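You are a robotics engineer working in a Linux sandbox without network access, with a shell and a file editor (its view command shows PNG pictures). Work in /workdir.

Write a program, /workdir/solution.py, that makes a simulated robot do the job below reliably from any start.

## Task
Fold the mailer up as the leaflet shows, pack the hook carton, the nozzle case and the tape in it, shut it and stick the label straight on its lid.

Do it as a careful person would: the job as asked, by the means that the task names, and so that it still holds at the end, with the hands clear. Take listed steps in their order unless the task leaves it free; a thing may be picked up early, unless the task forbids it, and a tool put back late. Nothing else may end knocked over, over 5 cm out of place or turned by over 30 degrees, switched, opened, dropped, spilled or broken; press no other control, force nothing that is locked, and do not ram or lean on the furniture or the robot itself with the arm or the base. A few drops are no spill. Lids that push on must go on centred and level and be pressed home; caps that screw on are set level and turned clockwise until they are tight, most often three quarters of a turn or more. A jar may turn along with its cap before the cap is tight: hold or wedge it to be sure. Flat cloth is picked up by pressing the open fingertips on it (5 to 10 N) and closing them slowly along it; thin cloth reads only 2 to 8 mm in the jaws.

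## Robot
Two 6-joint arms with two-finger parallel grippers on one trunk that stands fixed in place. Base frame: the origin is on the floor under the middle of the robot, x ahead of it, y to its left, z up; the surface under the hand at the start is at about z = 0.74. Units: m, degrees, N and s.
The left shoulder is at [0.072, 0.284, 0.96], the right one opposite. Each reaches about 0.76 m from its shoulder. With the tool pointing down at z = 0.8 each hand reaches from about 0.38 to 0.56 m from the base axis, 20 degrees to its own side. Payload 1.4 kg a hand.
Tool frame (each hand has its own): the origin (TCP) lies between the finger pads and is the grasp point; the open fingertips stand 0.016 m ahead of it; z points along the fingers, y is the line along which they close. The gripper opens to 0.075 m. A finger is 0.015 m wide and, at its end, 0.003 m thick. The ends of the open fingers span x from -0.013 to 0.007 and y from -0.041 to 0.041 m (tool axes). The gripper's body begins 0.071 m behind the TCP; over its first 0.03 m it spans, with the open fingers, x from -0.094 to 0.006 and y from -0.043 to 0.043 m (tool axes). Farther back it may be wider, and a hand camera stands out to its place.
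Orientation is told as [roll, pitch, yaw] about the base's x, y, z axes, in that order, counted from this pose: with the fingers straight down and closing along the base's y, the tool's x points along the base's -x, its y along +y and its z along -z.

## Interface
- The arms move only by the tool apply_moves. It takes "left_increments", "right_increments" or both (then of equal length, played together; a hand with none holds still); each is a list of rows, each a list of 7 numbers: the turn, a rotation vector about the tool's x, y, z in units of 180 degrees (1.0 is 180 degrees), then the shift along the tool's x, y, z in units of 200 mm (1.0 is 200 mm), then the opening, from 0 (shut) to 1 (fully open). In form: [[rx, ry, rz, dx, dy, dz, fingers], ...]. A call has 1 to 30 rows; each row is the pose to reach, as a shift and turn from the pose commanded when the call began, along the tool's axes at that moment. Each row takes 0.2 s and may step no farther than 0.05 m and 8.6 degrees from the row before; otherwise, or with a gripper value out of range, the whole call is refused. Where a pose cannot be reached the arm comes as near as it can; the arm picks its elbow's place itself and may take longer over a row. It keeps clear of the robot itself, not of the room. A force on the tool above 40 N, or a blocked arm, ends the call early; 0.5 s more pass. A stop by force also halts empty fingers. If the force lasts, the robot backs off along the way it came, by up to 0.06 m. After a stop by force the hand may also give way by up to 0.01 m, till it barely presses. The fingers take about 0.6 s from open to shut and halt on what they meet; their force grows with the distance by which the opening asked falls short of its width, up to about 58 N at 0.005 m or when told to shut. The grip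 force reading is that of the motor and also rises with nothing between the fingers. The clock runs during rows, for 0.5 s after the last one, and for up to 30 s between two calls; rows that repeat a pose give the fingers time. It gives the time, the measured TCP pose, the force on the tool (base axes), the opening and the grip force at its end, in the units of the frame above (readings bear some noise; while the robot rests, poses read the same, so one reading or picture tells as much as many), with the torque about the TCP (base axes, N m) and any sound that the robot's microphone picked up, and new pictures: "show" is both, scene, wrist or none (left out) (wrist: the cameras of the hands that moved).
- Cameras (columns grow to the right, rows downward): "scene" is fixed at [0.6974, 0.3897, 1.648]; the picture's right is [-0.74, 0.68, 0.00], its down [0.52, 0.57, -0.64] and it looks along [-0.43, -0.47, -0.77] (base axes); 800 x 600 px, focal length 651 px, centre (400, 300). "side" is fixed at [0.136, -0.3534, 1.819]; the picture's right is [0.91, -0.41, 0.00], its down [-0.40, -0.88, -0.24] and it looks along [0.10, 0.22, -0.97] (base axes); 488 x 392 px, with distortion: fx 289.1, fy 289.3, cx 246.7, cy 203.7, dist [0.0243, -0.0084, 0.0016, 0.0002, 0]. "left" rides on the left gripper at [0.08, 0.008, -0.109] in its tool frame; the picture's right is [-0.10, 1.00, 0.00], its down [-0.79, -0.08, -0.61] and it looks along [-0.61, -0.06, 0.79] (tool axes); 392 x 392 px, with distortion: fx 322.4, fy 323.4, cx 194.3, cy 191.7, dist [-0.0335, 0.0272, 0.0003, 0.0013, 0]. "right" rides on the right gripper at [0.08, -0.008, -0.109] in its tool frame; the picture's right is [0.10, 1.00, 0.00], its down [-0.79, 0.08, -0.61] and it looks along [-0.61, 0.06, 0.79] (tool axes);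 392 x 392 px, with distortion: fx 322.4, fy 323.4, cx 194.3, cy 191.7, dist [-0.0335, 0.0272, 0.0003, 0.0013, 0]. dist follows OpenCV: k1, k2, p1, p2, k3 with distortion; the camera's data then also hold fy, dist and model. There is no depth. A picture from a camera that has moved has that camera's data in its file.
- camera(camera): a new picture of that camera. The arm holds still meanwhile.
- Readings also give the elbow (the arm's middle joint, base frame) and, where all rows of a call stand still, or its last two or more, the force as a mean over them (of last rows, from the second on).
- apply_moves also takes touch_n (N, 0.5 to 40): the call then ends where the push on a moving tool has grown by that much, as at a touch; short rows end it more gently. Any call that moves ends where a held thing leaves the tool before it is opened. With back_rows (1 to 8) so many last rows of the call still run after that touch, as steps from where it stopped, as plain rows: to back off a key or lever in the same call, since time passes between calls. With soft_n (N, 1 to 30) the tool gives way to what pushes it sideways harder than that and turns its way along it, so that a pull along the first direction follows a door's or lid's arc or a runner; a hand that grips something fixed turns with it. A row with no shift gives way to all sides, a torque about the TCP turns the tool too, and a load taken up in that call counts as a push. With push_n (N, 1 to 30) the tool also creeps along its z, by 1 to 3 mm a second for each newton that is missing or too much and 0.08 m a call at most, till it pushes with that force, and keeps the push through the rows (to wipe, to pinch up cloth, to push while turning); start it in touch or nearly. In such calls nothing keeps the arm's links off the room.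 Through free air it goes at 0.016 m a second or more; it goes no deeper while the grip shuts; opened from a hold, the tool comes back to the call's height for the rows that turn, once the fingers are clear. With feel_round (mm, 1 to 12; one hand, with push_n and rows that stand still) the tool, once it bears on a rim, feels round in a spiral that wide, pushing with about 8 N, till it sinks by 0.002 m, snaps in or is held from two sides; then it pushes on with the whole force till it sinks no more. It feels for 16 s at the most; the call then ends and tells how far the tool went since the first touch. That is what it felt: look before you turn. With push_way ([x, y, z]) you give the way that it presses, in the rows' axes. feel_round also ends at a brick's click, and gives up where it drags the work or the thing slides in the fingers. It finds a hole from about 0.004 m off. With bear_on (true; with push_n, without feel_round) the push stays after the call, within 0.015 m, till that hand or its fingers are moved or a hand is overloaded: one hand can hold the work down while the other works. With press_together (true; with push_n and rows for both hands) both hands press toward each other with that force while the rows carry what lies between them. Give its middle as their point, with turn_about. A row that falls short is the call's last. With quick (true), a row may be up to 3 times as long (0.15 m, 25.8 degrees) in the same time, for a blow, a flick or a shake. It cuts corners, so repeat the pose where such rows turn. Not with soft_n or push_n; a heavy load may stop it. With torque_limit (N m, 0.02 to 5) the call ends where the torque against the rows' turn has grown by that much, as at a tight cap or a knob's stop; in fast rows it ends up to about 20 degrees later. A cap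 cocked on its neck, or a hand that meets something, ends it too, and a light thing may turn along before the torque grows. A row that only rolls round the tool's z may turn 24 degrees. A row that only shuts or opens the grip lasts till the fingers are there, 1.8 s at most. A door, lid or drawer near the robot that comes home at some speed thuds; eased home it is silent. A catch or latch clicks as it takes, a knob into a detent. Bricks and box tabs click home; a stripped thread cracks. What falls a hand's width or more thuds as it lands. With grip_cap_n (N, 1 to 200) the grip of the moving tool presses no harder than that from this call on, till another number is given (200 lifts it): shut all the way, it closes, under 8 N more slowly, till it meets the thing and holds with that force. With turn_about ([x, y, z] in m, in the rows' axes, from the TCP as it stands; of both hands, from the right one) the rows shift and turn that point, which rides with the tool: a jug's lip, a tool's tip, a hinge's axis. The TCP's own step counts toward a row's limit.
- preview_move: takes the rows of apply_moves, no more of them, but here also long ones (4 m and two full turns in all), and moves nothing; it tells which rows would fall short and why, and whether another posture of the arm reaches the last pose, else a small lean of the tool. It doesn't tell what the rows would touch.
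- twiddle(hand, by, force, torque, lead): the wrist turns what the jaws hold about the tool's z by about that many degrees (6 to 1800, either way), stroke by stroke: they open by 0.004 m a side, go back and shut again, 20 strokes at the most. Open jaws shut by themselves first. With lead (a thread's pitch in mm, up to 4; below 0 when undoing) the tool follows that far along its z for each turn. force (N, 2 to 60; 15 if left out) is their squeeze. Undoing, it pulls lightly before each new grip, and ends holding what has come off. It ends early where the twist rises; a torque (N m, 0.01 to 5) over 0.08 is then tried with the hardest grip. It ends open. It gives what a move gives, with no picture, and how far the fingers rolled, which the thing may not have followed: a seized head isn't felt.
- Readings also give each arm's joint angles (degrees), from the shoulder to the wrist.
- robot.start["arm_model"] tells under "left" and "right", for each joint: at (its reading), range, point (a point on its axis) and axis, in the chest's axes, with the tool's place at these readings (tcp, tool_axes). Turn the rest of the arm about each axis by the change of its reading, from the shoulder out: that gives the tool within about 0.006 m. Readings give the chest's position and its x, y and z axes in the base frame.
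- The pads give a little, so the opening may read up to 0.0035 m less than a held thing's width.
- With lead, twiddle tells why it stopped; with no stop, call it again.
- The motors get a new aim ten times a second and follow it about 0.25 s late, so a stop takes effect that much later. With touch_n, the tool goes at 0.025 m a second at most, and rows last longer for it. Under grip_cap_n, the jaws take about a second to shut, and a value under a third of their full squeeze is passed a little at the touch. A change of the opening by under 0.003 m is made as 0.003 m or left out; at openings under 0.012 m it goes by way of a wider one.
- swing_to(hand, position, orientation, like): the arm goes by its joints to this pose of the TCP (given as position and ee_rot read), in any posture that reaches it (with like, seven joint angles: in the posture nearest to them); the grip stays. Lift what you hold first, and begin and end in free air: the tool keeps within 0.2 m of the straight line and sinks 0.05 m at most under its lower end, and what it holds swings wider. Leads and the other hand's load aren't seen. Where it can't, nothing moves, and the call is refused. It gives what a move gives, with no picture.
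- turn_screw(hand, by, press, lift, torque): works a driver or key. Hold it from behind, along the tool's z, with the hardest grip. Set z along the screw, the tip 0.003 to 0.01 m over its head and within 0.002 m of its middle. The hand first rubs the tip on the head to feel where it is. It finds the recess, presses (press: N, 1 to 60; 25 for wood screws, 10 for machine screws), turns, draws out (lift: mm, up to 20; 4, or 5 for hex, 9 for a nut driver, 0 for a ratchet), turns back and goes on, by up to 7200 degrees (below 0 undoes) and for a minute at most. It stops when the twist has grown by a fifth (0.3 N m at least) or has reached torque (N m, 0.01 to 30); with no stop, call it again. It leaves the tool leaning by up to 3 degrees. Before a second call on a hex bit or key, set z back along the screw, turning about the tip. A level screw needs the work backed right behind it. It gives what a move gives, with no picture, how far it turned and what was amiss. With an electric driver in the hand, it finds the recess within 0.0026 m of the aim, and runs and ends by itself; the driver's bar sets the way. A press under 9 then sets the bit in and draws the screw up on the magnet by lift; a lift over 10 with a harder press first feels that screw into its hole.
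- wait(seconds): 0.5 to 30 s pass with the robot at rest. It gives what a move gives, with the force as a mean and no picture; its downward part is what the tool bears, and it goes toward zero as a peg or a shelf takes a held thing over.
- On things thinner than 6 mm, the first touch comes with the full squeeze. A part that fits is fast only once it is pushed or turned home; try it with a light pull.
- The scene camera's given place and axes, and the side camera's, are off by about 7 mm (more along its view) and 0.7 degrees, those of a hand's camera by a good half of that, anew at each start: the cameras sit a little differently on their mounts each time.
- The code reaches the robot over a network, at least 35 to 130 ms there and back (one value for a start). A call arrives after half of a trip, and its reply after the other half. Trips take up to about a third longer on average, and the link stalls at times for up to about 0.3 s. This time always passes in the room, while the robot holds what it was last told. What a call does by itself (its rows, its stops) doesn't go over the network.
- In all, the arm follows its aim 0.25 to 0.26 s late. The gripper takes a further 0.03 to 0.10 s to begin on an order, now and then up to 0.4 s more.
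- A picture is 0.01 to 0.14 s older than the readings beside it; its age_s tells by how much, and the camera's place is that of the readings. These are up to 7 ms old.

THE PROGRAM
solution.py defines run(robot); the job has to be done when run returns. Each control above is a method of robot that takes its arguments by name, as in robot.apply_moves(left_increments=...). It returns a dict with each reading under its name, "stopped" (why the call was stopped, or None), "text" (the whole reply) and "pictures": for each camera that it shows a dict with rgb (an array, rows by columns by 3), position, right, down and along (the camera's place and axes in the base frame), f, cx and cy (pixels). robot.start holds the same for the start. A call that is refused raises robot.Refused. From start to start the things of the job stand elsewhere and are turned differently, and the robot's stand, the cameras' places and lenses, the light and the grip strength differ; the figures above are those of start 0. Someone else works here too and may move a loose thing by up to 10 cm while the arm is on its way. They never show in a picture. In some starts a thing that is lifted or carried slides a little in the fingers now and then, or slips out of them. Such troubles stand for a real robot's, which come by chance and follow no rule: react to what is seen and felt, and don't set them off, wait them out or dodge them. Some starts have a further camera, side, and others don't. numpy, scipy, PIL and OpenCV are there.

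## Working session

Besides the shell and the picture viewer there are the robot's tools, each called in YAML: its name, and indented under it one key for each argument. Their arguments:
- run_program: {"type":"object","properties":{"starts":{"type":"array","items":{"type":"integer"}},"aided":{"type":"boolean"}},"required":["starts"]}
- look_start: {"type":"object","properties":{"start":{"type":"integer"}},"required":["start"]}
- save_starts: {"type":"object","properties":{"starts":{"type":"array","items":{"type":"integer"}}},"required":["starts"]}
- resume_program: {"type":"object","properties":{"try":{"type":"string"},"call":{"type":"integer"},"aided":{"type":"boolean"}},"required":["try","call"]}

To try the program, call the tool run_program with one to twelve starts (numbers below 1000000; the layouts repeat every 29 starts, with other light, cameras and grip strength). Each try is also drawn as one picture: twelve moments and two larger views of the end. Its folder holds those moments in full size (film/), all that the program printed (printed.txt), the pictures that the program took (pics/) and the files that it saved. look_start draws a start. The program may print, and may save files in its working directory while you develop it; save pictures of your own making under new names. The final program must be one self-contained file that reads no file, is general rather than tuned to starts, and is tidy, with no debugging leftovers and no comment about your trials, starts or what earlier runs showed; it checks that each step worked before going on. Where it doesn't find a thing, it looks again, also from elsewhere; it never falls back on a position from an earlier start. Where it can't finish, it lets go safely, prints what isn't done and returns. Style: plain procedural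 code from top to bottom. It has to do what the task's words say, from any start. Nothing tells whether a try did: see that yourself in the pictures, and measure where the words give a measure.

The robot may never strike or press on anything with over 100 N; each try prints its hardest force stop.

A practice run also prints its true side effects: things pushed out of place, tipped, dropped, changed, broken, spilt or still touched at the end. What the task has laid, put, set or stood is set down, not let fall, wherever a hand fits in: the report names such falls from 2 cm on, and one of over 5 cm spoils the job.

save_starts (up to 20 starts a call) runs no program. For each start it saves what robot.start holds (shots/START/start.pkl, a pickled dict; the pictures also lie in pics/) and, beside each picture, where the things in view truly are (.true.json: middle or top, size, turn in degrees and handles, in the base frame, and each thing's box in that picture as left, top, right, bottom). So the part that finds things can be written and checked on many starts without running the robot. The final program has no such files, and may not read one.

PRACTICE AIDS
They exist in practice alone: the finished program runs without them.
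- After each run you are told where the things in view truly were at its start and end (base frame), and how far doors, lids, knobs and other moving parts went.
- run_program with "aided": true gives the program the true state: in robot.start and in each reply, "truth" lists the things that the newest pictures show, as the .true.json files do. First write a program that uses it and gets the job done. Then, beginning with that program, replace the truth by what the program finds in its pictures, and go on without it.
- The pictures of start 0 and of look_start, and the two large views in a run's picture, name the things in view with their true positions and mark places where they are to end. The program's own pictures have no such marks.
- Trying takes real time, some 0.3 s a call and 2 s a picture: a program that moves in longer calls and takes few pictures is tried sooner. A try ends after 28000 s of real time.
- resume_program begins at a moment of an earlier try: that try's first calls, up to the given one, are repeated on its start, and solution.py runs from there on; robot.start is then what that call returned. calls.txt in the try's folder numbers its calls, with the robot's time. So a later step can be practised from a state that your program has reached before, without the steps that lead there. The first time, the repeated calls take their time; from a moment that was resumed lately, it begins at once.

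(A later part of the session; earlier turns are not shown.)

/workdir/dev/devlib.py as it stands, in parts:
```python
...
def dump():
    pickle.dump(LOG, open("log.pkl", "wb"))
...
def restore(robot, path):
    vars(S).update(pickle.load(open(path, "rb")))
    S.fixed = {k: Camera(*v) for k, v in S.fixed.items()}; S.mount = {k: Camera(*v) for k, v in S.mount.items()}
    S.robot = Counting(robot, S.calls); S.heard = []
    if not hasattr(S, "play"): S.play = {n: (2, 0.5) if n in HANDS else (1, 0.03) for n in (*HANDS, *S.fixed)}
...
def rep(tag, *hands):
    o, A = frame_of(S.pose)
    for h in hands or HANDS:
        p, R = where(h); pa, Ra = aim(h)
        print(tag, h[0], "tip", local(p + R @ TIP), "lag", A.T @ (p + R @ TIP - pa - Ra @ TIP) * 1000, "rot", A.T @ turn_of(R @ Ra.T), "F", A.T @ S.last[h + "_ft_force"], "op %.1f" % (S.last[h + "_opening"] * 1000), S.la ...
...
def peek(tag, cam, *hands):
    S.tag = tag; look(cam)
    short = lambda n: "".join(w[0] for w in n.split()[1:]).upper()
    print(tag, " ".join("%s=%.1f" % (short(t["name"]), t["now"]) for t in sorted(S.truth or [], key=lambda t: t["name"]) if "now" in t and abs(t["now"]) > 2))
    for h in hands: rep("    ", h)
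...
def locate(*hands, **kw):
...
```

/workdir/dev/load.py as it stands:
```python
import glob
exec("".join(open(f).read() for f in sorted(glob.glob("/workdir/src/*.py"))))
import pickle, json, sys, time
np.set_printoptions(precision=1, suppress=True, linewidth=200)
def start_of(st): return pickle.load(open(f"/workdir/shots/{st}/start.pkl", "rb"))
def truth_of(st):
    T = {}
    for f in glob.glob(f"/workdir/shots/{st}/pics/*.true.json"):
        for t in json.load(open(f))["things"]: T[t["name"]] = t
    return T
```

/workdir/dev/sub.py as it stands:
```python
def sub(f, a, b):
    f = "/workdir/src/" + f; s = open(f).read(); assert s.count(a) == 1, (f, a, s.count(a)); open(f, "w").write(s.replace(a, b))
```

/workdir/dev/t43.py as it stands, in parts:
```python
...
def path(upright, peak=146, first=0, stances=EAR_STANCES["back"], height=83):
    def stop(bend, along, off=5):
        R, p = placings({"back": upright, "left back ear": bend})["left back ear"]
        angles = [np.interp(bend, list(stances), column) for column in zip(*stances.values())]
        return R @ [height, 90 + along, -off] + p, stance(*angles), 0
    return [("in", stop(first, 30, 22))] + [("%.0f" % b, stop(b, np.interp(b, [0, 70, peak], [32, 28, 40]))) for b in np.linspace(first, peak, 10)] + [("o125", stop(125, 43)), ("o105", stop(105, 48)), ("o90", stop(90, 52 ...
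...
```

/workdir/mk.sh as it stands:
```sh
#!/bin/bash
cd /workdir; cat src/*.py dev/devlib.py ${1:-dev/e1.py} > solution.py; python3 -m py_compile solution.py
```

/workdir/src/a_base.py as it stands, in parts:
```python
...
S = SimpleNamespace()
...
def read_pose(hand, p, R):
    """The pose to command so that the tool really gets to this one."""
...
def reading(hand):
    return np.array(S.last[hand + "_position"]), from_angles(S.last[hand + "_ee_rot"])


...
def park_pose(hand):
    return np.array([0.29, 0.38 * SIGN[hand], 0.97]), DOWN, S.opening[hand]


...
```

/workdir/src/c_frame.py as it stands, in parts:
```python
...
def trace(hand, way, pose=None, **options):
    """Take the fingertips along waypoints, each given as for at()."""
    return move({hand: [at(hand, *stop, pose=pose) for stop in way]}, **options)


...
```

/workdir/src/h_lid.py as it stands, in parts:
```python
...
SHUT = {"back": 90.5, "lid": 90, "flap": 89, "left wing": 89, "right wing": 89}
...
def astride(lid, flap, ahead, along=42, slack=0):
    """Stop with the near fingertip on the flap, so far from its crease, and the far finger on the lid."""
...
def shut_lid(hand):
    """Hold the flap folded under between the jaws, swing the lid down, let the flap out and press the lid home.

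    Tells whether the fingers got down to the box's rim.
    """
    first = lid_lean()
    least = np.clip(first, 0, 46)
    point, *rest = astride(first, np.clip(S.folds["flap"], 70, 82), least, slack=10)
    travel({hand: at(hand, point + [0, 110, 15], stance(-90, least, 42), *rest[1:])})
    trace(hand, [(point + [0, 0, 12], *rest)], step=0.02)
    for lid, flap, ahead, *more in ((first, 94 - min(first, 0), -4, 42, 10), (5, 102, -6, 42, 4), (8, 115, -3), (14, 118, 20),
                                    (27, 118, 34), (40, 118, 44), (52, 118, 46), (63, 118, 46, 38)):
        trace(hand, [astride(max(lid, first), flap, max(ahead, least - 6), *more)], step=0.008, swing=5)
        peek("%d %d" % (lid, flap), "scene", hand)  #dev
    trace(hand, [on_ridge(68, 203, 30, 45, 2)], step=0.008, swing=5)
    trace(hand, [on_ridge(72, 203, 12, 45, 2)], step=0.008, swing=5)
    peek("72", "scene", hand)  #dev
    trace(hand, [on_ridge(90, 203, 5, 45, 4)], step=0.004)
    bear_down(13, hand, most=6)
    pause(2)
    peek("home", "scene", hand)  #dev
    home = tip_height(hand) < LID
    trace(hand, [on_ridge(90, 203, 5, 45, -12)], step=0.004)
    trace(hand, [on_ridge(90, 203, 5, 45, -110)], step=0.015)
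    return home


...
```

```bash
cd /workdir && cat runs/147_start145/out.txt | cut -c1-200; cat dev/sec.sh; cat src/i_label.py | head -150
```

```text
now l tip [-260.3  403.1  213.8] lag [-1.5  1.2 -0.2] rot [ 0.3  0.1 -0.1] F [ 0.6 -0.1 -1.1] op 74.9 
now r tip [-69.8 -71.1 160.6] lag [0.2 0.9 0.6] rot [ 0.4  0.2 -0.1] F [-1.4 -2.8 -0.9] op 74.9 
run:6 c619 t838 (419 -80 -18) moved -1 -0 -1 err [-0.9  1.9  0.2] tilt 0.4 sh 0.97 flap=77/78 LW=88/86
{'front': np.float64(90.71667600341765), 'back': np.float64(89.28393237222197), 'lid': np.float64(-11.72506360135737), 'flap': np.float64(76.93023265414494), 'left front ear': np.float64(89.4959196329
before BW=90.1 FW=89.6 LLW=85.6 L=-12.5 RFE=89.5 RIW=97.2 RLW=83.9 ROW=89.6 RWT=82.1 TF=77.5
-12 106 BW=90.0 LIW=96.9 LLW=85.6 LWT=82.4 L=-12.7 RIW=97.2 RLW=83.9 ROW=89.6 RWT=82.1 TF=108.0
     r tip [ 59.5  -0.3 167. ] lag [-1.6 -0.3  2.3] rot [ 0.7  0.9 -0.2] F [-3.3 -2.7 -1.2] op 52.8 
5 102 BW=90.7 FW=89.6 LLW=85.6 LWT=82.4 RIW=97.2 RLW=83.9 ROW=89.6 RWT=82.1 TF=109.3
     r tip [ 31.    0.5 157.6] lag [3.  0.5 0.8] rot [ 0.6 -0.5 -0. ] F [2.7 1.3 1.8] op 48.0 
8 115 BW=91.0 FW=89.6 LLW=85.6 LWT=82.4 L=7.3 RIW=97.2 RLW=83.9 ROW=89.6 RWT=82.1 TF=118.1
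     r tip [ 23.7  -0.3 147.5] lag [-0.1 -0.3  0.7] rot [ 0.6  0.5 -0.1] F [ 1.1 -0.1  3.1] op 41.0 
14 118 BW=91.0 FW=89.6 LIW=96.9 LLW=85.6 LWT=82.4 L=12.5 RIW=97.2 RLW=83.9 RWT=82.1 TF=122.1
     r tip [ 16.5  -0.5 148.6] lag [ 0.7 -0.5  1.2] rot [-0.   0.3 -0.2] F [2.6 3.1 1.6] op 41.0 
27 118 BW=91.2 FW=89.6 LIW=96.9 LLW=85.6 LWT=82.4 L=24.2 RIW=97.2 RLW=84.0 RWT=82.1 TF=124.4
     r tip [  0.3   0.  138.7] lag [2.  0.  1.6] rot [ 0.4 -0.2 -0.3] F [-0.6 -0.8  2.3] op 41.3 
40 118 BW=91.2 FW=89.6 LLW=87.4 LWT=82.4 L=34.8 RFE=89.5 RIW=97.2 RLW=87.5 RWT=82.1 TF=124.8
     r tip [-11.7  -0.3 127.3] lag [ 4.  -0.3  5.6] rot [ 0.7 -0.7 -0.7] F [0.1 1.  2.6] op 41.3 
52 118 BW=91.2 FW=89.6 LLW=88.1 LWT=82.4 L=46.2 RFE=89.5 RIW=97.2 RLW=88.1 RWT=82.1 TF=123.6
     r tip [-20.7   0.5 108.5] lag [2.7 0.5 5.1] rot [ 0.5 -0.9 -0.5] F [-1.2 -3.9  2.8] op 41.3 
63 118 BW=91.2 FW=89.6 LLW=88.4 LWT=82.4 L=57.1 RFE=89.5 RIW=97.2 RLW=88.4 RWT=82.1 TF=124.3
     r tip [-23.8   0.3  95.1] lag [3.2 0.3 6.2] rot [ 0.3 -1.5 -0.4] F [-1.2 -0.6  4.5] op 37.4 
72 BW=91.2 FW=89.5 LIW=96.9 LLW=88.6 LWT=82.4 L=68.0 RIW=97.2 RLW=88.6 RWT=82.1 TF=104.7
     r tip [-42.4   1.9  90.8] lag [5.5 1.9 3.9] rot [ 0.8 -1.8 -0.5] F [-0.7 -3.5  3.3] op 46.1 
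home BW=91.2 FW=89.2 LIW=96.9 LLW=89.1 LWT=82.4 L=91.4 RIW=97.2 RLW=89.1 RWT=82.1 TF=88.2
     r tip [-48.1   1.6  63.4] lag [4.9 1.6 5.7] rot [ 0.4 -1.2 -0.3] F [-1.  -0.9 10.2] op 46.1 
run:10 c653 t870 (417 -79 -18) moved -2 -0 -0 err [0.4 2.  0.1] tilt 0.5 sh 0.97 lid=84/91
#!/bin/bash
# section of a run's log after checkpoint $2 (up to the next one, or $3 more)
/workdir/dev/pr.sh $1 | awk -v a="CK $2 " -v b="CK $(( $2 + ${3:-1} )) " 'index($0,a)==1{p=1} p{print} index($0,b)==1{exit}' | sed 's/\[ /[/g; s/ \]/]/g; s/\. / /g; s/\.\]/]/g'


# ---------------------------------------------------------------- the label

LABEL_PLACE = -20  # v of the label's middle on the lid, mm


def label_grip(dip, slant, u, v, z, opening=0.0, roll=0.0):
    """Stop for the lower pad, with the jaws over and under the label's near edge.

    The hand slants in from the left, and the plane between its jaws dips toward the label's far edge.
    """
    axes = turn(X, roll) @ turn(Y, dip) @ turn(Z, -slant) @ np.column_stack([-Y, -Z, X])
    return np.array([u, v, z], float), axes, opening, 1


def on_corner(dip, back=0):
    """Place along u and height of the pinch when the label's near strip is bent up by the dip."""
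    out, z = polar(dip, 17 + back)
    return -15 - out, z - 1.5


def choose_scoop(place):
    """Dip and slant at which the left hand reaches the label, and a stop from which it sees it."""
    choices = []
    for dips, slants in (((35, 45, 30, 55), (20, 25, 30, 15, 10)), ((45, 55, 65), (20, 30, 38, 45))):
        for dip, slant in ((dip, slant) for dip in dips for slant in slants):
            stops = [label_grip(dip, slant, u, v, FEEDER + z, opening, roll) for u, v, z, opening, roll in (
                (-60, 15, 60, 40, 0), (-62, 40, -8, 30, 0), (-30, 40, 10, 30, 0), (-30, 40, 80, 0, 24))]
            choices.append(([at("left", *stop, pose=place) for stop in stops], (dip, slant, stops[0])))
    return within_reach("left", choices, "label")


def find_label():
    """The label's x, y and yaw and its height (mm) as the left hand sees them, and that hand's dip and slant."""
    place = search("label")
    for _ in range(4):
        dip, slant, stop = choose_scoop(place)
        travel({"left": at("left", *stop, pose=place)})
        S.tag = "find label"  #dev
        view = look("left")
        score, seen = spot(view, "label", place, 0.16, 0.002)
        seen, level, share = fit_label(view, seen, FEEDER) if score > 0.4 else (place, 0, 0)
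        print("label %.2f share %.2f level %.1f" % (score, share, level), (seen - place) * [1000, 1000, 1], dip, slant)  #dev
        judge("label", seen)  #dev
        if share < 0.4:
            park("left")
            place = search("label")
        elif (np.abs(seen - place) < [0.015, 0.015, 8]).all():
            return seen, level, dip, slant
        else:
            place = seen
    raise Failed("the label is not seen well enough")


def take_label():
    """Scoop up the label's free left corner, pinch it and peel the label off sideways. Gives the hand's slant."""
    place, level, dip, slant = find_label()

    def stop(u, v, z, opening=0.0, roll=0.0):
        return label_grip(dip, slant, u, v, level + z, opening, roll)

    opening, (u, z) = np.interp(dip, [35, 65], [26, 42]), on_corner(dip)
    under = min(-36, -43.5 + 8 / np.tan(np.radians(dip)))
    trace("left", [stop(-62, 44, 30, opening), stop(-62, 44, -8, opening)], place, step=0.015)
    trace("left", [stop(under, 40, -8, opening)], place, step=0.008)
    trace("left", [stop(under, 40, -2, opening), stop(u, 40, z, opening)], place, step=0.005)
    trace("left", [stop(u, 40, z)], place, rest=3, grip_cap_n=200)
    lab("shut", "left")  #dev
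    way = [stop(*([0, line, 0] + turn(X, roll) @ [u, 40 - line, z]), roll=roll)
           for roll, line in ((8, 28), (16, 25), (24, 15), (24, -10), (24, -50), (24, -150))]
    trace("left", way, place, step=0.005, swing=3)
    lab("off", "left", "scene")  #dev
    return slant


def label_error(held):
    """How far the label lies from its place on the lid (u, v in mm, yaw) as the right hand sees both from above."""
    view = look("right")
    guess = np.r_[S.pose[:2] * 1000, 0, 0, 0, S.pose[2], [S.folds[hinge] for hinge in HINGES]]
    state, _ = fit_mailer([view], guess, np.r_[8, 8, 3, 1, 1, 3, np.full(len(HINGES), 0.3)])
    axes = turn(Z, state[5])[:2, :2]
    wanted = np.r_[(state[:2] + axes @ [0.5, LABEL_PLACE]) / 1000, state[5]]
    seen, _, share = fit_label(view, wanted, LID + state[2] + 1, held)
    error = np.r_[(seen - wanted)[:2] @ axes * 1000, seen[2] - wanted[2]]
    print("label error", error, "share %.2f" % share, (state - guess)[:6])  #dev
    lab("   ")  #dev
    return error if share > 0.4 else None


def lay_label(slant):
    """Rest the label's far edge on the lid and slide it straight, pin that edge and draw the lower finger out.

    Laid flat it would stick at once. Tells whether there was a label in the hand.
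    """
    def stop(u, v, z, opening=0.0):
        return label_grip(30, slant, u, v, LID + 8 + z, opening)

    (u, z), (out, up) = on_corner(30), on_corner(30, 40)
    origin, axes = frame_of(S.pose)
    place = np.r_[(origin + axes @ [-0.001, LABEL_PLACE / 1000, 0])[:2], S.pose[2]]
    travel({"left": at("left", *stop(u, 40, 80), pose=place), "right": at("right", *VIEWPOINTS["lid"])})
    trace("left", [stop(u, 40, z)], place, step=0.008)
    S.tag = "laid"  #dev
    for attempt in range(5):
        error = label_error(held=True)
        if error is None and not attempt:
            trace("left", [stop(u, 40, 80)], place)
            return False
        if error is None or (np.abs(error) < [1.5, 3, 1.2]).all():
            break
        place = place - np.r_[axes[:2, :2] @ error[:2] / 1000, error[2]]
        trace("left", [stop(u, 40, z)], place, step=0.004, swing=2)
    pin = stance(0, 10, 22)
    travel({"right": at("right", (32, 50, 110), pin, 0)})
    trace("right", [((32, 40, LID + 8), pin)], step=0.012)
    trace("right", [((32, 40, LID - 2), pin)], step=0.004)
    bear_down(12, "right")
    rep("pinned", "right")  #dev
    lab("pinned", "scene")  #dev
    trace("left", [stop(u, 40, z - 5, 12)], place, rest=3)
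    trace("left", [stop(out, 40, up - 7, 12)], place, step=0.005)
    lab("free", "scene")  #dev
    trace("left", [stop(out, 80, 70, 12)], place)
    park("left")
    return True


def press_label():
    """Dab the label down all over, from its far edge to its near one; wiping would drag the box along."""
    axes, depth = stance(0, 10, 10), LID - lag("right")[2]
    way = [((32, 40, LID + 12), axes)]
    for u, columns in ((32, 1), (0, -1), (-30, 1)):
        for v in (60, 40, 20, 0, -20)[::columns]:
            way += [((u, v, z), axes) for z in (LID + 8, depth, depth, depth, LID + 8)]
    trace("right", way, step=0.02)
    trace("right", [((-40, 60, LID + 70), axes)])


def label():
    for _ in range(3):
        park(*HANDS)
        if lay_label(take_label()):
            break
    else:
        raise Failed("the label is not caught")
    press_label()
    locate("right", viewpoint="lid")
    error = label_error(held=False)
    park("right")
```

```bash
cd /workdir && tail -5 runs/146_start145/calls.txt | cut -c1-200; tail -3 runs/147_start145/calls.txt | cut -c1-200; cat src/d_see.py
```

```text
682 880.4 s apply_moves
683 880.4 s camera
684 880.5 s camera
685 880.6 s camera
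686 880.7 s camera
672 870.7 s camera
673 870.7 s camera
674 870.8 s camera


# ---------------------------------------------------------------- seeing the mailer

HINGES = list(PANELS)[1:]
Edges = namedtuple("Edges", "panel flat pixels out free weight")


def panel_tables():
    """A map of the flat blank that tells the panel at each mm, and points along all panels' outlines."""
    flat, marks = np.full((440, 500), -1, np.int8), []
    for index, (*_, outline) in enumerate(PANELS.values()):
        corners = np.array(outline, float)
        cv2.fillPoly(flat, [np.int32((corners + [130, 250])[:, ::-1] * 16)], index, shift=4)
        sense = np.sign(cv2.contourArea(np.float32(corners), oriented=True))
        for a, b in zip(corners, np.roll(corners, -1, 0)):
            count, along = int(np.linalg.norm(b - a) / 5), unit(b - a)
            marks += [(index, *(a + (b - a) * (k + 0.5) / count), 1.5, sense * along[1], -sense * along[0], 0)
                      for k in range(count)]
    marks = np.array(marks)
    return flat, np.int32(marks[:, 0]), marks[:, 1:4], marks[:, 4:]


FLAT_MAP, MARK_PANEL, MARK_AT, MARK_OUT = panel_tables()


def panels_at(state):
    """Turn and shift (mm) of each panel, from the mailer's x, y, z, roll, pitch and yaw and its folds."""
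    axes = turn(Z, state[5]) @ turn([state[3], state[4], 0], 1)
    R, p = map(np.array, zip(*placings(dict(zip(HINGES, state[6:]))).values()))
    return axes @ R, p @ axes.T + state[:3] + [0, 0, TABLE * 1000]


def first_hit(panels, eye, targets):
    """For the ray to each target: how far before it the first panel lies (mm), and the target's height over that."""
    R, p = panels
    start, end = np.einsum("pi,pij->pj", eye - p, R)[:, None], (targets - p[:, None]) @ R
    part = (1.5 - start[..., 2]) / (end[..., 2] - start[..., 2] + 1e-9)
    u, v = (np.clip(start[..., k] + part * (end[..., k] - start[..., k]) + shift + 0.5, 0, size - 1).astype(int)
            for k, shift, size in zip((0, 1), (130, 250), FLAT_MAP.shape))
    part = np.where((FLAT_MAP[u, v] == np.arange(len(R))[:, None]) & (part > 0), part, np.inf)
    height = np.abs(end[part.argmin(0), np.arange(len(targets)), 2] - 1.5)
    return (1 - part.min(0)) * np.linalg.norm(targets - eye, axis=1), height


def block(xs, ys, zs):
    return np.array([(x, y, z) for x in xs for y in ys for z in zs]) / 1000


def robot_mask(view):
    """Where in the picture the arms may hide something."""
    mask = np.zeros(view.rgb.shape[:2], np.uint8)
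    for hand, (p, R, opening) in view.hands.items():
        half = opening * 500
        parts = [np.vstack([block((-8, 8), (s * half - s, s * (half + 4)), [17]),
                            block((-38, 8), (s * half - s, s * (half + 13)), [-16]),
                            block((-64, 8), (s * half - s, s * (half + 25)), [-45, -70])]) for s in (1, -1)]
        parts.append(block((-96, 10), (-52, 52), (-105, -60)))
        if hand != view.name:
            parts += [block((-75, -13), (-31, 31), (-205, -100)), block((-10, 98), (-18, 18), (-135, -102))]
            chain = arm_chain(hand, joints(hand, p, R))[0]
            for centre in np.vstack([np.linspace(a, b, 6) for a, b in zip(chain, chain[1:])]):
                depth = (centre - view.camera.p) @ view.camera.R[:, 2]
                if depth > 0.08 and view.name not in HANDS:
                    cv2.circle(mask, np.int32(project(view.camera, centre)).tolist(), int(0.048 * view.camera.focal[0] / depth), 1, -1)
        for part in parts:
            points = part @ R.T + p
            points = points[(points - view.camera.p) @ view.camera.R[:, 2] > 0.01]
            if len(points) > 2:
                cv2.fillConvexPoly(mask, cv2.convexHull(np.int32(project(view.camera, points))), 1)
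    return cv2.dilate(mask, np.ones((7, 7) if view.name in HANDS else (5, 5), np.uint8)) > 0


def layers(view):
    """The picture's warmth and brightness, blank where the arms are."""
    smooth = cv2.GaussianBlur(np.float32(view.rgb), (0, 0), 0.7)
    smooth[robot_mask(view)] = np.nan
    return np.dstack([smooth[..., 0] - smooth[..., 2], smooth.mean(-1)])


def card_colour(warm, light):
    return np.clip((warm / (light + 10) - 0.22) / 0.15, 0, 1)


def seen_edges(camera, panels, marks):
    """Those marks that lie on an outline of the card as this camera sees it."""
    panel, eye = MARK_PANEL[marks], camera.p * 1000
    R, p = panels[0][panel], panels[1][panel]
    points, outward = np.einsum("nij,nj->ni", R, MARK_AT[marks]) + p, np.einsum("nij,nj->ni", R, MARK_OUT[marks])
    rays, along = points - eye, np.cross(outward, R[:, :, 2])
    face = -np.sign((outward * rays).sum(1) * (R[:, :, 2] * rays).sum(1))[:, None]
    points += 1.5 * face * R[:, :, 2]
    aside = np.cross(along, rays)
    aside *= np.sign((aside * (outward + face * R[:, :, 2])).sum(1, keepdims=True)) / np.linalg.norm(aside, axis=1)[:, None]
    wide = 1 + 2 * np.linalg.norm(rays, axis=1, keepdims=True) / camera.focal[0]
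    before, height = first_hit(panels, eye, np.vstack([points - aside, points + 2.5 * aside, points - wide * aside]))
    (inside, outside, farther), (own, gap, _) = before.reshape(3, -1), height.reshape(3, -1)
    free = np.isinf(outside)
    pixels = project(camera, points / 1000)
    step = project(camera, (points + along) / 1000) - pixels
    length = np.linalg.norm(step, axis=1) + 1e-9
    out = np.c_[-step[:, 1], step[:, 0]] / length[:, None]
    out *= np.sign(((project(camera, (points + aside) / 1000) - pixels) * out).sum(1, keepdims=True))
    keep = ((inside < 0) | (own < 2.6)) & (free | (outside < 0) & (gap > 5))
    keep &= np.isfinite(farther) & (rays @ camera.R[:, 2] > 40)
    edges = Edges(panel, MARK_AT[marks] + 1.5 * face * Z, pixels, out, free, np.minimum(1, length * 1.5))
    return Edges(*(field[keep] for field in edges))


def find_edges(picture, edges, span):
    """Search across each edge for so many pixels: where the card ends, and how clearly (0 to 1; nan where hidden)."""
    if not len(edges.pixels):
        return np.zeros(0), np.zeros(0)
    offsets, along = np.arange(-span - 3, span + 3.01, 0.5), edges.out[:, ::-1] * [-1, 1]
    line = edges.pixels[:, None] + offsets[:, None] * edges.out[:, None]
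    warm, light = np.mean([cv2.remap(picture, np.float32(line + k * along[:, None]), None, cv2.INTER_LINEAR,
                                     borderValue=(np.nan,) * 4) for k in (-1.5, 0, 1.5)], 0).transpose(2, 0, 1)
    card = card_colour(warm, light)
    ending = (warm[:, 4:-8] - warm[:, 8:-4]) / (0.14 * light[:, :-12] + 5) * card[:, :-12] * (1 - 0.7 * card[:, 12:])
    shading = np.abs(np.log((light[:, 4:-8] + 10) / (light[:, 8:-4] + 10))) / 0.1 * card[:, :-12] * card[:, 12:]
    response = np.maximum(ending, np.tanh(shading / 1.5) * np.where(edges.free, 0.6, 1)[:, None])
    hidden = np.isnan(response[:, len(offsets) // 2 - 6])
    shift, strength = peak(np.nan_to_num(response) * (1 - 0.2 * (offsets[6:-6] / span) ** 2), offsets[6:-6])
    return shift, np.where(hidden, np.nan, np.clip(strength, 0, 1))


def agreement(cameras, pictures, state, marks, span=2):
    """How many of the marks' edges the pictures show, less a share of those that they ought to show."""
    panels, total = panels_at(state), 0
    for camera, picture in zip(cameras, pictures):
        edges = seen_edges(camera, panels, marks)
        total += np.nansum(edges.weight * (find_edges(picture, edges, span)[1] - np.where(edges.free, 0.45, 0.35)))
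    return total


def fit_mailer(views, guess, doubt):
    """The mailer's state that puts its edges on those in the pictures, from a guess and its doubt.

    Each camera may be off by its play (mm, degrees). Gives the state and the share of its outline that was found.
    """
    pictures, count, marks = [layers(view) for view in views], len(guess), np.arange(len(MARK_AT))
    sizes = np.concatenate([doubt] + [np.repeat(S.play[view.name], 3) for view in views])
    x = np.zeros(len(sizes))

    def cameras(x):
        return [nudged(view.camera, change) for view, change in zip(views, x[count:].reshape(-1, 6))]

    def settle(x, reach):
        panels, matches, shares = panels_at(guess + x[:count]), [], np.zeros(2)
        for camera, picture in zip(cameras(x), pictures):
            edges = seen_edges(camera, panels, marks)
            scale = camera.focal[0] / max(200, np.linalg.norm(panels[1][0] - camera.p * 1000))
            span = max(2, round(reach * scale))
            shift, strength = find_edges(picture, edges, span)
            use = (strength > 0.4) & (edges.free | (reach < 7))
            noise = np.hypot(0.4, np.where(edges.free, 0.5, 1.2) * scale) + (span - 2) / 4
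            matches.append((edges.panel[use], edges.flat[use], (edges.pixels + shift[:, None] * edges.out)[use],
                            (edges.out * (np.sqrt(strength * edges.weight) / noise)[:, None])[use]))
            shares += (edges.free & use).sum(), (edges.free & ~np.isnan(strength)).sum()

        def misses(x):
            R, p = panels_at(guess + x[:count])
            return np.concatenate([
                ((project(camera, (np.einsum("nij,nj->ni", R[panel], flat) + p[panel]) / 1000) - found) * out).sum(1)
                for camera, (panel, flat, found, out) in zip(cameras(x), matches)])

        return robust_steps(misses, x, np.diag(4 / sizes ** 2), 1.0, 2)[0], shares[0] / max(shares[1], 40)

    def scan(x, hinge):
        index, below = 6 + HINGES.index(hinge), {hinge}
        for name, (parent, *_) in PANELS.items():
            below |= {name} if parent in below else set()
        moved = marks[np.isin(MARK_PANEL, [list(PANELS).index(name) for name in below])]
        changes = np.r_[-108:-20:4, -20:20:1 if hinge in ("back", "lid") else 2, 20:109:4]
        changes = changes[np.abs(guess[index] + changes - 45) < 75]
        moved, views_now, trial = moved[::1 + len(moved) // 150], cameras(x), np.tile(x, (len(changes), 1))
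        trial[:, index] = changes
        merit = [agreement(views_now, pictures, guess + row[:count], moved) for row in trial]
        return trial[np.argmax(merit - 12 * changes ** 2 / (changes ** 2 + 400))]

    for reach in (24, 16, 10, 6, 4):
        x, share = settle(x, reach)
    for hinge in HINGES:
        if doubt[6 + HINGES.index(hinge)] > 4:
            x = scan(x, hinge)
    for reach in (5, 3, 2, 2):
        x, share = settle(x, reach)
    return guess + x[:count], share


def search_mailer(views, state):
    """The state shifted and turned to where most of the mailer lies on card in the pictures."""
    R, p = (part[MARK_PANEL] for part in panels_at(state))
    origin = np.r_[state[:2], 0]
    points = (np.einsum("nij,nj->ni", R, MARK_AT - 5 * MARK_OUT) + p - origin)[::5]
    shifts = np.array([(x, y, 0) for x in range(-128, 129, 8) for y in range(-128, 129, 8)])
    cards, best = [np.nan_to_num(card_colour(*layers(view).transpose(2, 0, 1)), nan=0.5) for view in views], (0, state)
    for yaw in range(-40, 41, 5):
        moved = (points @ turn(Z, yaw).T + shifts[:, None] + origin) / 1000
        score = sum(cv2.remap(card, np.float32(project(view.camera, moved)), None, cv2.INTER_NEAREST, borderValue=0.5).mean(1)
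                    for view, card in zip(views, cards))
        if score.max() > best[0]:
            best = score.max(), state + np.r_[shifts[score.argmax()], 0, 0, yaw, np.zeros(len(HINGES))]
    return best[1]


VIEWPOINTS = {"side": ((-30, 165, 140), stance(-60, 5, 22), 75), "front": ((-70, 72, 160), stance(0, 28, 0), 75),
              "above": ((-25, 45, 150), stance(-90, 5, 8), 75), "lid": ((0, 85, 150), stance(-90, 5, -8), 75)}


def locate(*hands, worked=(), viewpoint="side"):
    """Bring these hands' cameras to the mailer and measure its pose and folds. Gives the views by name.

    Worked holds the folds that were just made, with the angles that they should have.
    """
    S.folds.update(worked)
    doubt = np.r_[10, 10, 0.7, 1, 1, 4, [0.1 if hinge in S.locked else 8 if hinge in worked else
                                         3 if abs(S.folds[hinge]) > 4 else 1 for hinge in HINGES]]
    for _ in range(3):
        if hands:
            travel({hand: at(hand, *VIEWPOINTS[viewpoint]) for hand in hands})
        views = [look(name) for name in (*S.fixed, *HANDS)]
        guess = np.r_[S.pose[:2] * 1000, 0, 0, 0, S.pose[2], [S.folds[hinge] for hinge in HINGES]]
        state, share = fit_mailer(views, guess, doubt)
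        if share < 0.75:
            print("wide search, share %.2f" % share)  #dev
            wide = fit_mailer(views, search_mailer(views, guess), np.where(doubt == 3, 8, doubt))
            state, share = max((state, share), wide, key=lambda fit: fit[1])
        S.share, S.state = share, state  #dev
        if share > 0.55:
            S.pose, S.folds = np.r_[state[:2] / 1000, state[5]], dict(zip(HINGES, state[6:]))
            if np.linalg.norm(state[:2] - guess[:2]) < 45:
                return {view.name: view for view in views}
    raise Failed("the mailer is not seen as it should be")
```

```bash
cd /workdir && cat > dev/e8.py <<'E'
def run(robot):
    restore(robot, "/workdir/runs/140_start145/ck_5.pkl"); S.last = robot.wait(seconds=0.5)
    S.pose = np.array([0.46, -0.093, -15])
    S.folds.update(SHUT); S.folds["lid"] = 28; S.folds["flap"] = 80
    S.command = {"right": reading("right"), "left": read_pose("left", *park_pose("left")[:2])}; S.opening = {"left": S.last["left_opening"], "right": 0.075}
    rep("now")
    try:
        locate("right", worked={"flap": 76}, viewpoint="front")
        peek("before", "scene")
        home = shut_lid("right")
        S.folds.update(SHUT)
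        locate("right", worked={"lid": 90})
    finally: dump()
E
./mk.sh dev/e8.py
```

```text
(no output)
```

resume_program:
  try: "146_start145"
  call: 686
  aided: true

```text
start 145: the program ran to its end; ended at 915 s after 38 calls; force stops 0; side effects: none; picture: runs/148_start145/film.png
truly, at the start (base frame, m): mailer middle [0.306, -0.111, 0.741], turned -69.0 degrees; hook carton middle [0.336, -0.546, 0.752], turned 154.0 degrees; mailer inside top [0.31, -0.11, 0.743], turned -69.0 degrees; nozzle case middle [0.375, -0.477, 0.752], turned 144.0 degrees; tape middle [0.415, -0.407, 0.752], turned -30.0 degrees; label middle [0.34, 0.285, 0.815], turned -98.0 degrees; mailer left outer wall middle [0.26, 0.006, 0.741], turned to -0.0 degrees (shut 90.0, open 0.0); mailer left wall top middle [0.247, 0.04, 0.741], turned to 0.0 degrees (shut 90.0, open 0.0); mailer left back ear middle [0.344, 0.026, 0.741], turned to 0.0 degrees (shut 90.0, open 0.0); mailer left front ear middle [0.185, -0.036, 0.741], turned to -0.0 degrees (shut 90.0, open 0.0); mailer left inner wall middle [0.234, 0.073, 0.741], turned to 0.0 degrees (shut 90.0, open 0.0); mailer right front ear middle [0.268, -0.248, 0.741], turned to -0.0 degrees (shut 90.0, open 0.0); mailer back wall middle [0.387, -0.08, 0.741], turned to -0.0 degrees (shut 90.0, open 0.0); mailer right inner wall middle [0.377, -0.295, 0.741], turned to 0.0 degrees (shut 90.0, open 0.0); mailer front wall middle [0.226, -0.142, 0.741], turned to 0.0 degrees (shut 90.0, open 0.0); mailer right wall top middle [0.365, -0.262, 0.741], turned to 0.0 degrees (shut 90.0, open 0.0)
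truly, at the end (base frame, m): mailer middle [0.476, -0.102, 0.741], turned -107.0 degrees; hook carton middle [0.489, -0.051, 0.751], turned 162.0 degrees; nozzle case middle [0.467, -0.094, 0.751], turned 158.0 degrees; tape middle [0.452, -0.15, 0.751], turned -30.0 degrees; label middle [0.34, 0.285, 0.815], turned -98.0 degrees; mailer right lid wing middle [0.448, -0.18, 0.819], turned to 88.3 degrees (shut 90.0, open 0.0); mailer right wall top middle [0.449, -0.188, 0.807], turned to 82.1 degrees (shut 90.0, open 0.0); mailer right outer wall middle [0.448, -0.191, 0.774], turned to 89.6 degrees (shut 90.0, open 0.0); mailer right inner wall middle [0.451, -0.184, 0.775], turned to 97.2 degrees (shut 90.0, open 0.0); mailer tuck flap middle [0.422, -0.085, 0.857], turned to 62.4 degrees (shut 90.0, open 0.0); mailer lid middle [0.487, -0.105, 0.838], turned to 51.9 degrees (shut 90.0, open 0.0); mailer front wall middle [0.425, -0.086, 0.774], turned to 90.9 degrees (shut 90.0, open 0.0); mailer back wall middle [0.527, -0.118, 0.774], turned to 91.2 degrees (shut 90.0, open 0.0); label feeder middle [0.377, 0.28, 0.777], turned -98.0 degrees; mailer left lid wing middle [0.497, -0.022, 0.819], turned to 88.3 degrees (shut 90.0, open 0.0); order tray middle [0.375, -0.477, 0.746], turned 150.0 degrees
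truly, parts that move: mailer left outer wall turns from 90 (shut) to 0 (open) degrees: -0 at the start, -0 to 89.6 on the way, 89.6 at the end; mailer left wall top turns from 90 (shut) to 0 (open) degrees: 0 at the start, 0 to 82.4 on the way, 82.4 at the end; mailer left back ear turns from 90 (shut) to 0 (open) degrees: 0 at the start, 0 to 0 on the way, 0 at the end; mailer left front ear turns from 90 (shut) to 0 (open) degrees: -0 at the start, -0 to -0 on the way, -0 at the end; mailer left inner wall turns from 90 (shut) to 0 (open) degrees: 0 at the start, 0 to 96.9 on the way, 96.9 at the end; mailer right front ear turns from 90 (shut) to 0 (open) degrees: -0 at the start, -0 to 89.5 on the way, 89.5 at the end; mailer back wall turns from 90 (shut) to 0 (open) degrees: -0 at the start, -0 to 91.2 on the way, 91.2 at the end; mailer right inner wall turns from 90 (shut) to 0 (open) degrees: 0 at the start, 0 to 97.2 on the way, 97.2 at the end
```

```bash
cd /workdir && cat runs/148_start145/out.txt | cut -c1-200; cat dev/show.py; python3 dev/show.py 148_start145 "4 5 7 9 11 12 13 14" 480 4
```

```text
now l tip [-288.   414.1  213.9] lag [-1.4  1.2 -0.1] rot [ 0.3 -0.  -0.1] F [-0.1 -0.2 -0.2] op 74.9 
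now r tip [ -80.2 -162.6  139.1] lag [-0. -0.  0.] rot [0. 0. 0.] F [ 2.1  0.6 -1. ] op 74.6 
run:7 c620 t885 (459 -93 -15) moved -1 -0 -0 err [-1.4  0.6  0.2] tilt 0.6 sh 0.96 flap=76/77
before BW=90.7 FW=89.6 LLW=86.2 LWT=82.4 L=28.5 RIW=97.2 RLW=85.7 ROW=89.6 RWT=82.1 TF=76.9
28 94 BW=90.7 FW=89.6 LIW=96.9 LLW=86.6 LWT=82.4 L=30.0 RIW=97.2 RLW=86.3 RWT=82.1 TF=91.6
     r tip [ -9.    0.2 148.9] lag [-1.2  0.2  2.5] rot [0.7 0.4 0.1] F [-3.5 -1.9  0.6] op 54.7 
5 102 BW=90.7 FW=89.6 LIW=96.9 LLW=87.1 LWT=82.4 L=32.9 RIW=97.2 RLW=87.2 RWT=82.1 TF=92.6
     r tip [ -8.5   0.2 143. ] lag [-1.   0.2  2.7] rot [0.7 0.3 0.2] F [-1.3 -1.5  1.4] op 46.7 
8 115 BW=90.6 FW=89.6 LIW=96.9 LLW=87.7 LWT=82.4 L=37.6 RIW=97.2 RLW=87.7 RWT=82.1 TF=93.3
     r tip [ -4.9   0.9 135.4] lag [-1.1  0.9  3. ] rot [0.6 0.1 0. ] F [-1.8 -3.1  0.4] op 40.6 
14 118 BW=90.6 FW=89.6 LIW=96.9 LLW=87.8 LWT=82.4 L=38.6 RIW=97.2 RLW=87.8 RWT=82.1 TF=93.5
     r tip [ -3.2   1.  133.8] lag [-0.8  1.   3. ] rot [0.6 0.4 0. ] F [-2.5 -3.   1. ] op 40.6 
27 118 BW=90.6 FW=89.6 LIW=96.9 LLW=87.9 LWT=82.4 L=39.7 RIW=97.2 RLW=87.9 RWT=82.1 TF=94.2
     r tip [ -4.2   0.2 135.7] lag [-0.4  0.2  1.1] rot [ 0.2  0.4 -0.1] F [1.5 3.2 1.2] op 40.6 
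40 118 BW=90.6 FW=89.6 LIW=96.9 LLW=88.1 LWT=82.4 L=46.4 RIW=97.2 RLW=88.1 RWT=82.1 TF=94.2
     r tip [-15.1   1.1 124.9] lag [0.7 1.1 3.2] rot [ 0.6  0.2 -0. ] F [1.1 0.9 1.1] op 40.6 
52 118 FW=89.6 LIW=96.9 LLW=88.4 LWT=82.4 L=56.3 RIW=97.2 RLW=88.4 ROW=89.6 RWT=82.1 TF=92.3
     r tip [-22.1   1.2 107.9] lag [1.3 1.2 4.5] rot [ 0.6 -0.4 -0.3] F [-0.4 -0.2  2.3] op 40.6 
63 118 FW=89.6 LIW=96.9 LLW=88.6 LWT=82.4 L=65.3 RIW=97.2 RLW=88.6 ROW=89.6 RWT=82.1 TF=88.5
     r tip [-25.9   1.   94.3] lag [1.  1.  5.4] rot [ 0.6 -0.8 -0.1] F [-0.6 -0.1  3.1] op 37.8 
72 FW=89.6 LIW=96.9 LLW=88.7 LWT=82.4 L=72.2 RIW=97.2 RLW=88.7 ROW=89.6 RWT=82.1 TF=77.6
     r tip [-44.    2.5  91.6] lag [3.9 2.5 4.7] rot [ 0.7 -1.3 -0.1] F [-3.3 -3.2  0.7] op 44.8 
home FW=91.2 LIW=96.9 LLW=89.0 LWT=82.4 L=86.3 RIW=97.2 RLW=89.0 ROW=89.6 RWT=82.1 TF=50.3
     r tip [-47.4   1.9  70.1] lag [5.5 1.9 8.6] rot [ 0.3 -1.2 -0.2] F [-2.8 -1.5 10.5] op 44.8 
run:11 c652 t914 (472 -98 -17) moved 14 -1 -2 err [-0.8  1.8  0.3] tilt 0.2 sh 0.88 lid=52/52 flap=88/62
import sys, pickle, cv2, numpy as np, glob
run = (glob.glob(f"/workdir/runs/{sys.argv[1]}") + sorted(glob.glob(f"/workdir/runs/{sys.argv[1]}_*")))[0]
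L = pickle.load(open(run + "/log.pkl", "rb"))
if len(sys.argv) == 2:
    print([(i, e["tag"], e["name"]) for i, e in enumerate(L)]); sys.exit()
idx = eval("list(" + sys.argv[2] + ")") if sys.argv[2] != "all" else range(len(L))
size = int(sys.argv[3]) if len(sys.argv) > 3 else 392
cols = int(sys.argv[4]) if len(sys.argv) > 4 else 4
sys.path.insert(0, "/workdir/dev"); exec(open("/workdir/dev/load.py").read())
ims = []
for i in idx:
    e = L[i]; im = e["rgb"][..., ::-1]
    if e["name"] in ("scene", "side"):
        cam = Camera(*e["cam"]); c = np.array([e["pose"][0] + 0.02, e["pose"][1], 0.8]); q = project(cam, c)
        r = cam.focal[0] * 0.22 / np.linalg.norm(c - cam.p)
        M = np.array([[size / 2 / r, 0, size / 2 - q[0] * size / 2 / r], [0, size / 2 / r, size / 2 - q[1] * size / 2 / r]])
        im = cv2.warpAffine(im, M, (size, size), flags=cv2.INTER_CUBIC)
    else: im = cv2.resize(im[::-1, ::-1], (size, size), interpolation=cv2.INTER_CUBIC)
    im = np.ascontiguousarray(im); cv2.putText(im, f"{i % len(L)} {e['tag']} {e['name']}", (3, 14), 0, 0.5, (0, 0, 255), 1); ims.append(im)
while len(ims) % cols and len(ims) > cols: ims.append(ims[0] * 0)
cv2.imwrite("/workdir/v/a.png", np.vstack([np.hstack(ims[i:i + cols]) for i in range(0, len(ims), cols)]))Traceback (most recent call last):
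  File "/workdir/dev/show.py", line 6, in <module>
    idx = eval("list(" + sys.argv[2] + ")") if sys.argv[2] != "all" else range(len(L))
          ~~~~^^^^^^^^^^^^^^^^^^^^^^^^^^^^^
  File "<string>", line 1
    list(4 5 7 9 11 12 13 14)
         ^^^
SyntaxError: invalid syntax. Perhaps you forgot a comma?
```

```bash
cd /workdir && python3 dev/show.py 148_start145 "(4,5,6,7,9,11,12,13,14)" 420 3
```

```text
(no output)
```

View /workdir/v/a.png

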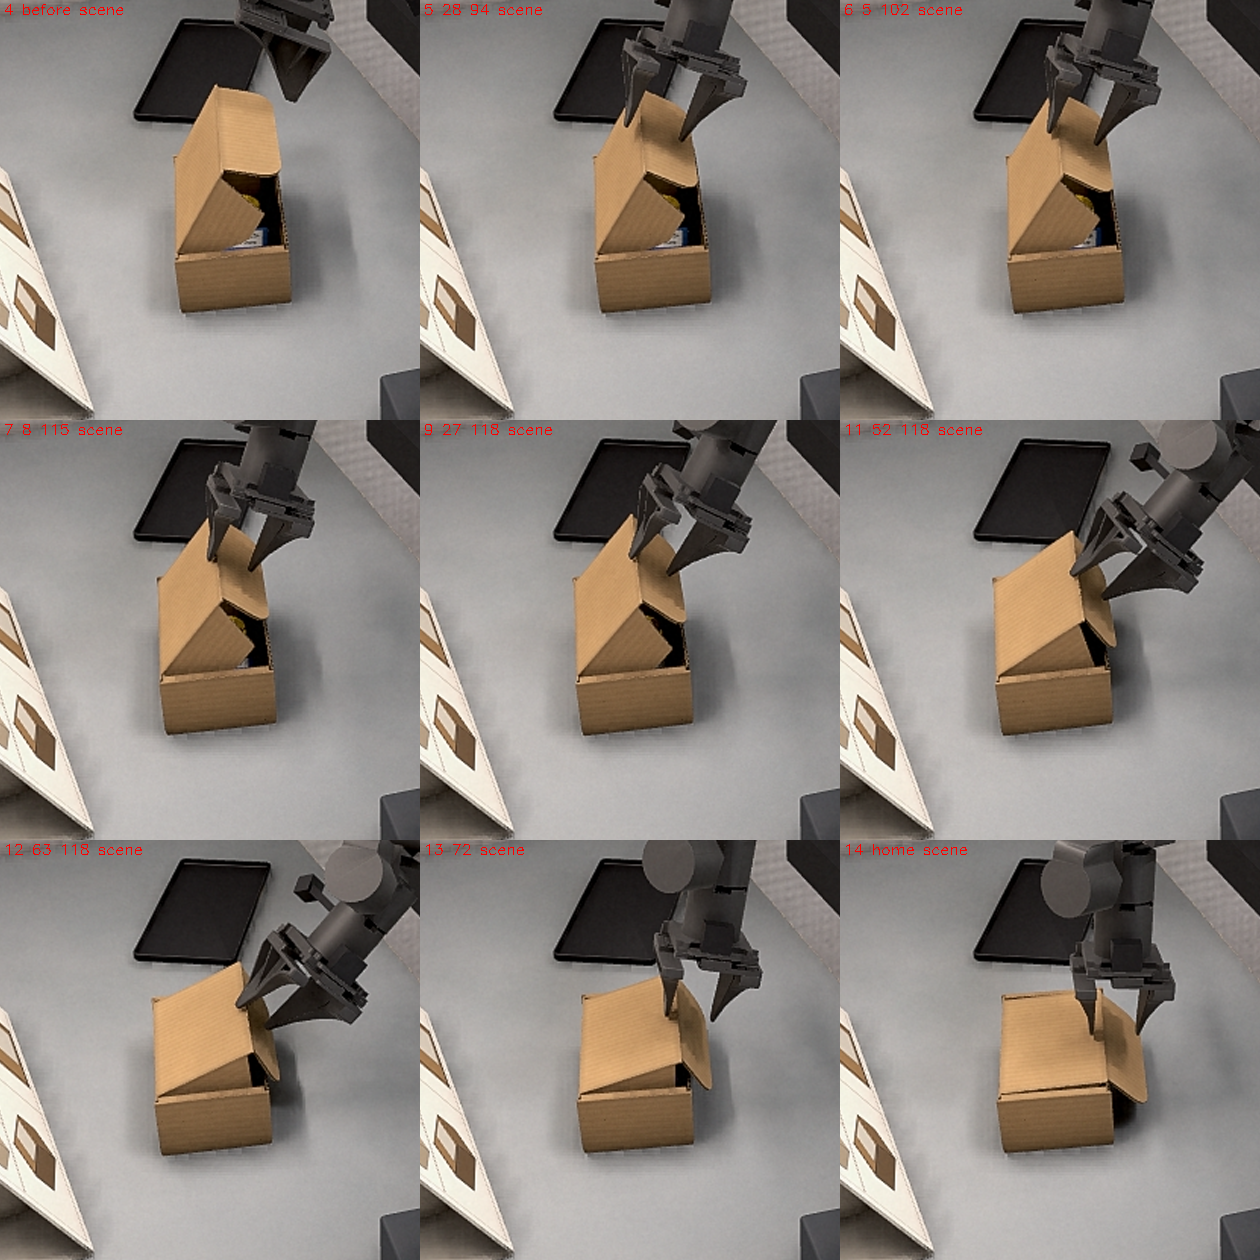

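```bash
cd /workdir && for f in runs/13[0-8]_start*/out.txt; do grep -A1 "^close:" $f | grep -v "^close:\|^--" | head -1 | grep -o " L=[-0-9.]*" | head -1; done | tr '\n' ' '; echo; grep -h -A12 "^close:" runs/135_start170/out.txt | cut -c1-170 | head -30
```

```text
 L=-2.6  L=-2.6  L=-12.6  L=-3.1  L=-2.6  L=-4.0  L=-3.9  L=-3.1  L=-5.6  L=-2.9  L=-4.0  L=-5.1  L=-2.2  L=-3.5  L=-3.5 
close:6 c559 t750 (422 -45 -19) moved 2 0 -2 err [-0.3  0.3 -0.3] tilt 0.7 sh 0.98 flap=78/78
1 90 BW=90.2 FW=89.1 LLW=83.5 LWT=82.6 L=-2.2 RIW=97.2 RLW=87.2 ROW=89.6 RWT=82.1 TF=101.4
     r tip [ 36.   -1.8 169.2] lag [ 0.6 -1.8 -0.8] rot [ 0.1 -0.3 -0.4] F [3.8 1.3 0.7] op 51.5 
5 102 BW=90.5 FW=89.2 LLW=83.5 LWT=82.6 RIW=97.2 RLW=87.2 ROW=89.6 RWT=82.1 TF=108.8
     r tip [ 30.1  -1.1 157.9] lag [ 2.1 -1.1  1.1] rot [ 0.5 -0.5 -0.2] F [-1.9 -3.6  1.2] op 47.5 
8 115 BW=90.8 FW=89.3 LLW=83.5 LWT=82.6 L=8.7 RIW=97.2 RLW=87.2 ROW=89.6 RWT=82.1 TF=120.3
     r tip [ 22.6  -1.1 147.2] lag [-1.3 -1.1  0.4] rot [ 0.2  0.1 -0.3] F [4.2 4.2 4.7] op 40.7 
14 118 BW=90.8 FW=89.3 LLW=83.5 LWT=82.6 L=15.1 RIW=97.2 RLW=87.2 ROW=89.6 RWT=82.1 TF=125.2
     r tip [ 14.1  -2.6 145.6] lag [-1.7 -2.7 -1.9] rot [-0.2  0.1 -0.4] F [1.8 3.1 0.9] op 40.8 
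27 118 BW=91.2 FW=89.3 LLW=85.4 LWT=82.6 L=25.7 RIW=97.2 RLW=87.2 ROW=89.6 RWT=82.1 TF=127.6
     r tip [  0.9  -2.4 137.6] lag [ 2.5 -2.4  0.6] rot [-0.  -0.6 -0.5] F [2.7 3.5 0.9] op 40.9 
40 118 BW=91.2 FW=89.3 LLW=87.8 LWT=82.6 L=37.8 RFE=89.5 RIW=97.2 RLW=87.8 RWT=82.1 TF=127.2
     r tip [-11.7  -3.3 124.1] lag [ 4.  -3.3  2.4] rot [-0.4 -1.3 -1. ] F [ 0.5 -0.2  2.6] op 40.8 
--
close:9 c592 t784 (422 -45 -18) moved -1 -0 1 err [-0.2 -1.3  0. ] tilt 0.5 sh 0.98 lid=88/91
CK 6 call 592 t 784.2 wall 2118
search label 0.84
label 0.74 share 0.76 level 75.1 [-0.4 -0.5 -0.4] 35 20
  spot error [-2.3  0.2] 0
shut ([0.371, 0.381, 0.824], -97.0, 0, [0.814, 0.833])
off ([0.364, 0.376, 0.863], -101.0, 50, [0.815, 0.911])
label error [ 1.   0.8 -0.1] level 70.2 share 1.00 [ 2.5  1.2  0.1  0.1 -0.2 -0.1]
    TRUE label [  3.1 -18.5  14. ] yaw -0 tilt 10 z [68. 92.] lid 91.3
pinned r tip [ 31.1 -43.9  69.9] lag [-0.9 -3.9  4.4] rot [ 0.3  0.  -0.4] F [ 1.2 -3.9 13.2] op 0.0 
pinned TRUE label [  3.1 -18.5  13. ] yaw -1 tilt 13 z [66. 92.] lid 91.4
free TRUE label [  1.9 -17.8   2. ] yaw 1 tilt 7 z [64. 72.] lid 91.4
label:8 c626 t848 (419 -45 -19) moved -3 -1 -1 err [-2.  -0.8 -0.7] tilt 0.7 sh 0.85 
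```

```bash
cd /workdir && cp src/h_lid.py /tmp/h_lid_keep.py && python3 - <<'E'
import sys; sys.path.insert(0,'dev')
from sub import sub
sub('h_lid.py', '''    for lid, flap, ahead, *more in ((first, 94 - min(first, 0), -4, 42, 10), (5, 102, -6, 42, 4), (8, 115, -3), (14, 118, 20),
                                    (27, 118, 34), (40, 118, 44), (52, 118, 46), (63, 118, 46, 38)):
        trace(hand, [astride(max(lid, first), flap, max(ahead, least - 6), *more)], step=0.008, swing=5)''',
'''    trace(hand, [astride(first, 94 - min(first, 0), least - 4, slack=10)], step=0.008, swing=5)
    peek("first", "scene", hand)  #dev
    for lid, flap, ahead, *more in ((5, 102, -6, 42, 4), (8, 115, -3), (14, 118, 20), (27, 118, 34), (40, 118, 44),
                                    (52, 118, 46), (63, 118, 46, 38)):
        trace(hand, [astride(min(lid + 1.25 * least, 63), flap, min(ahead + 1.25 * least, 46), *more)], step=0.008, swing=5)''')
E
./mk.sh dev/e8.py
```

```text
(no output)
```

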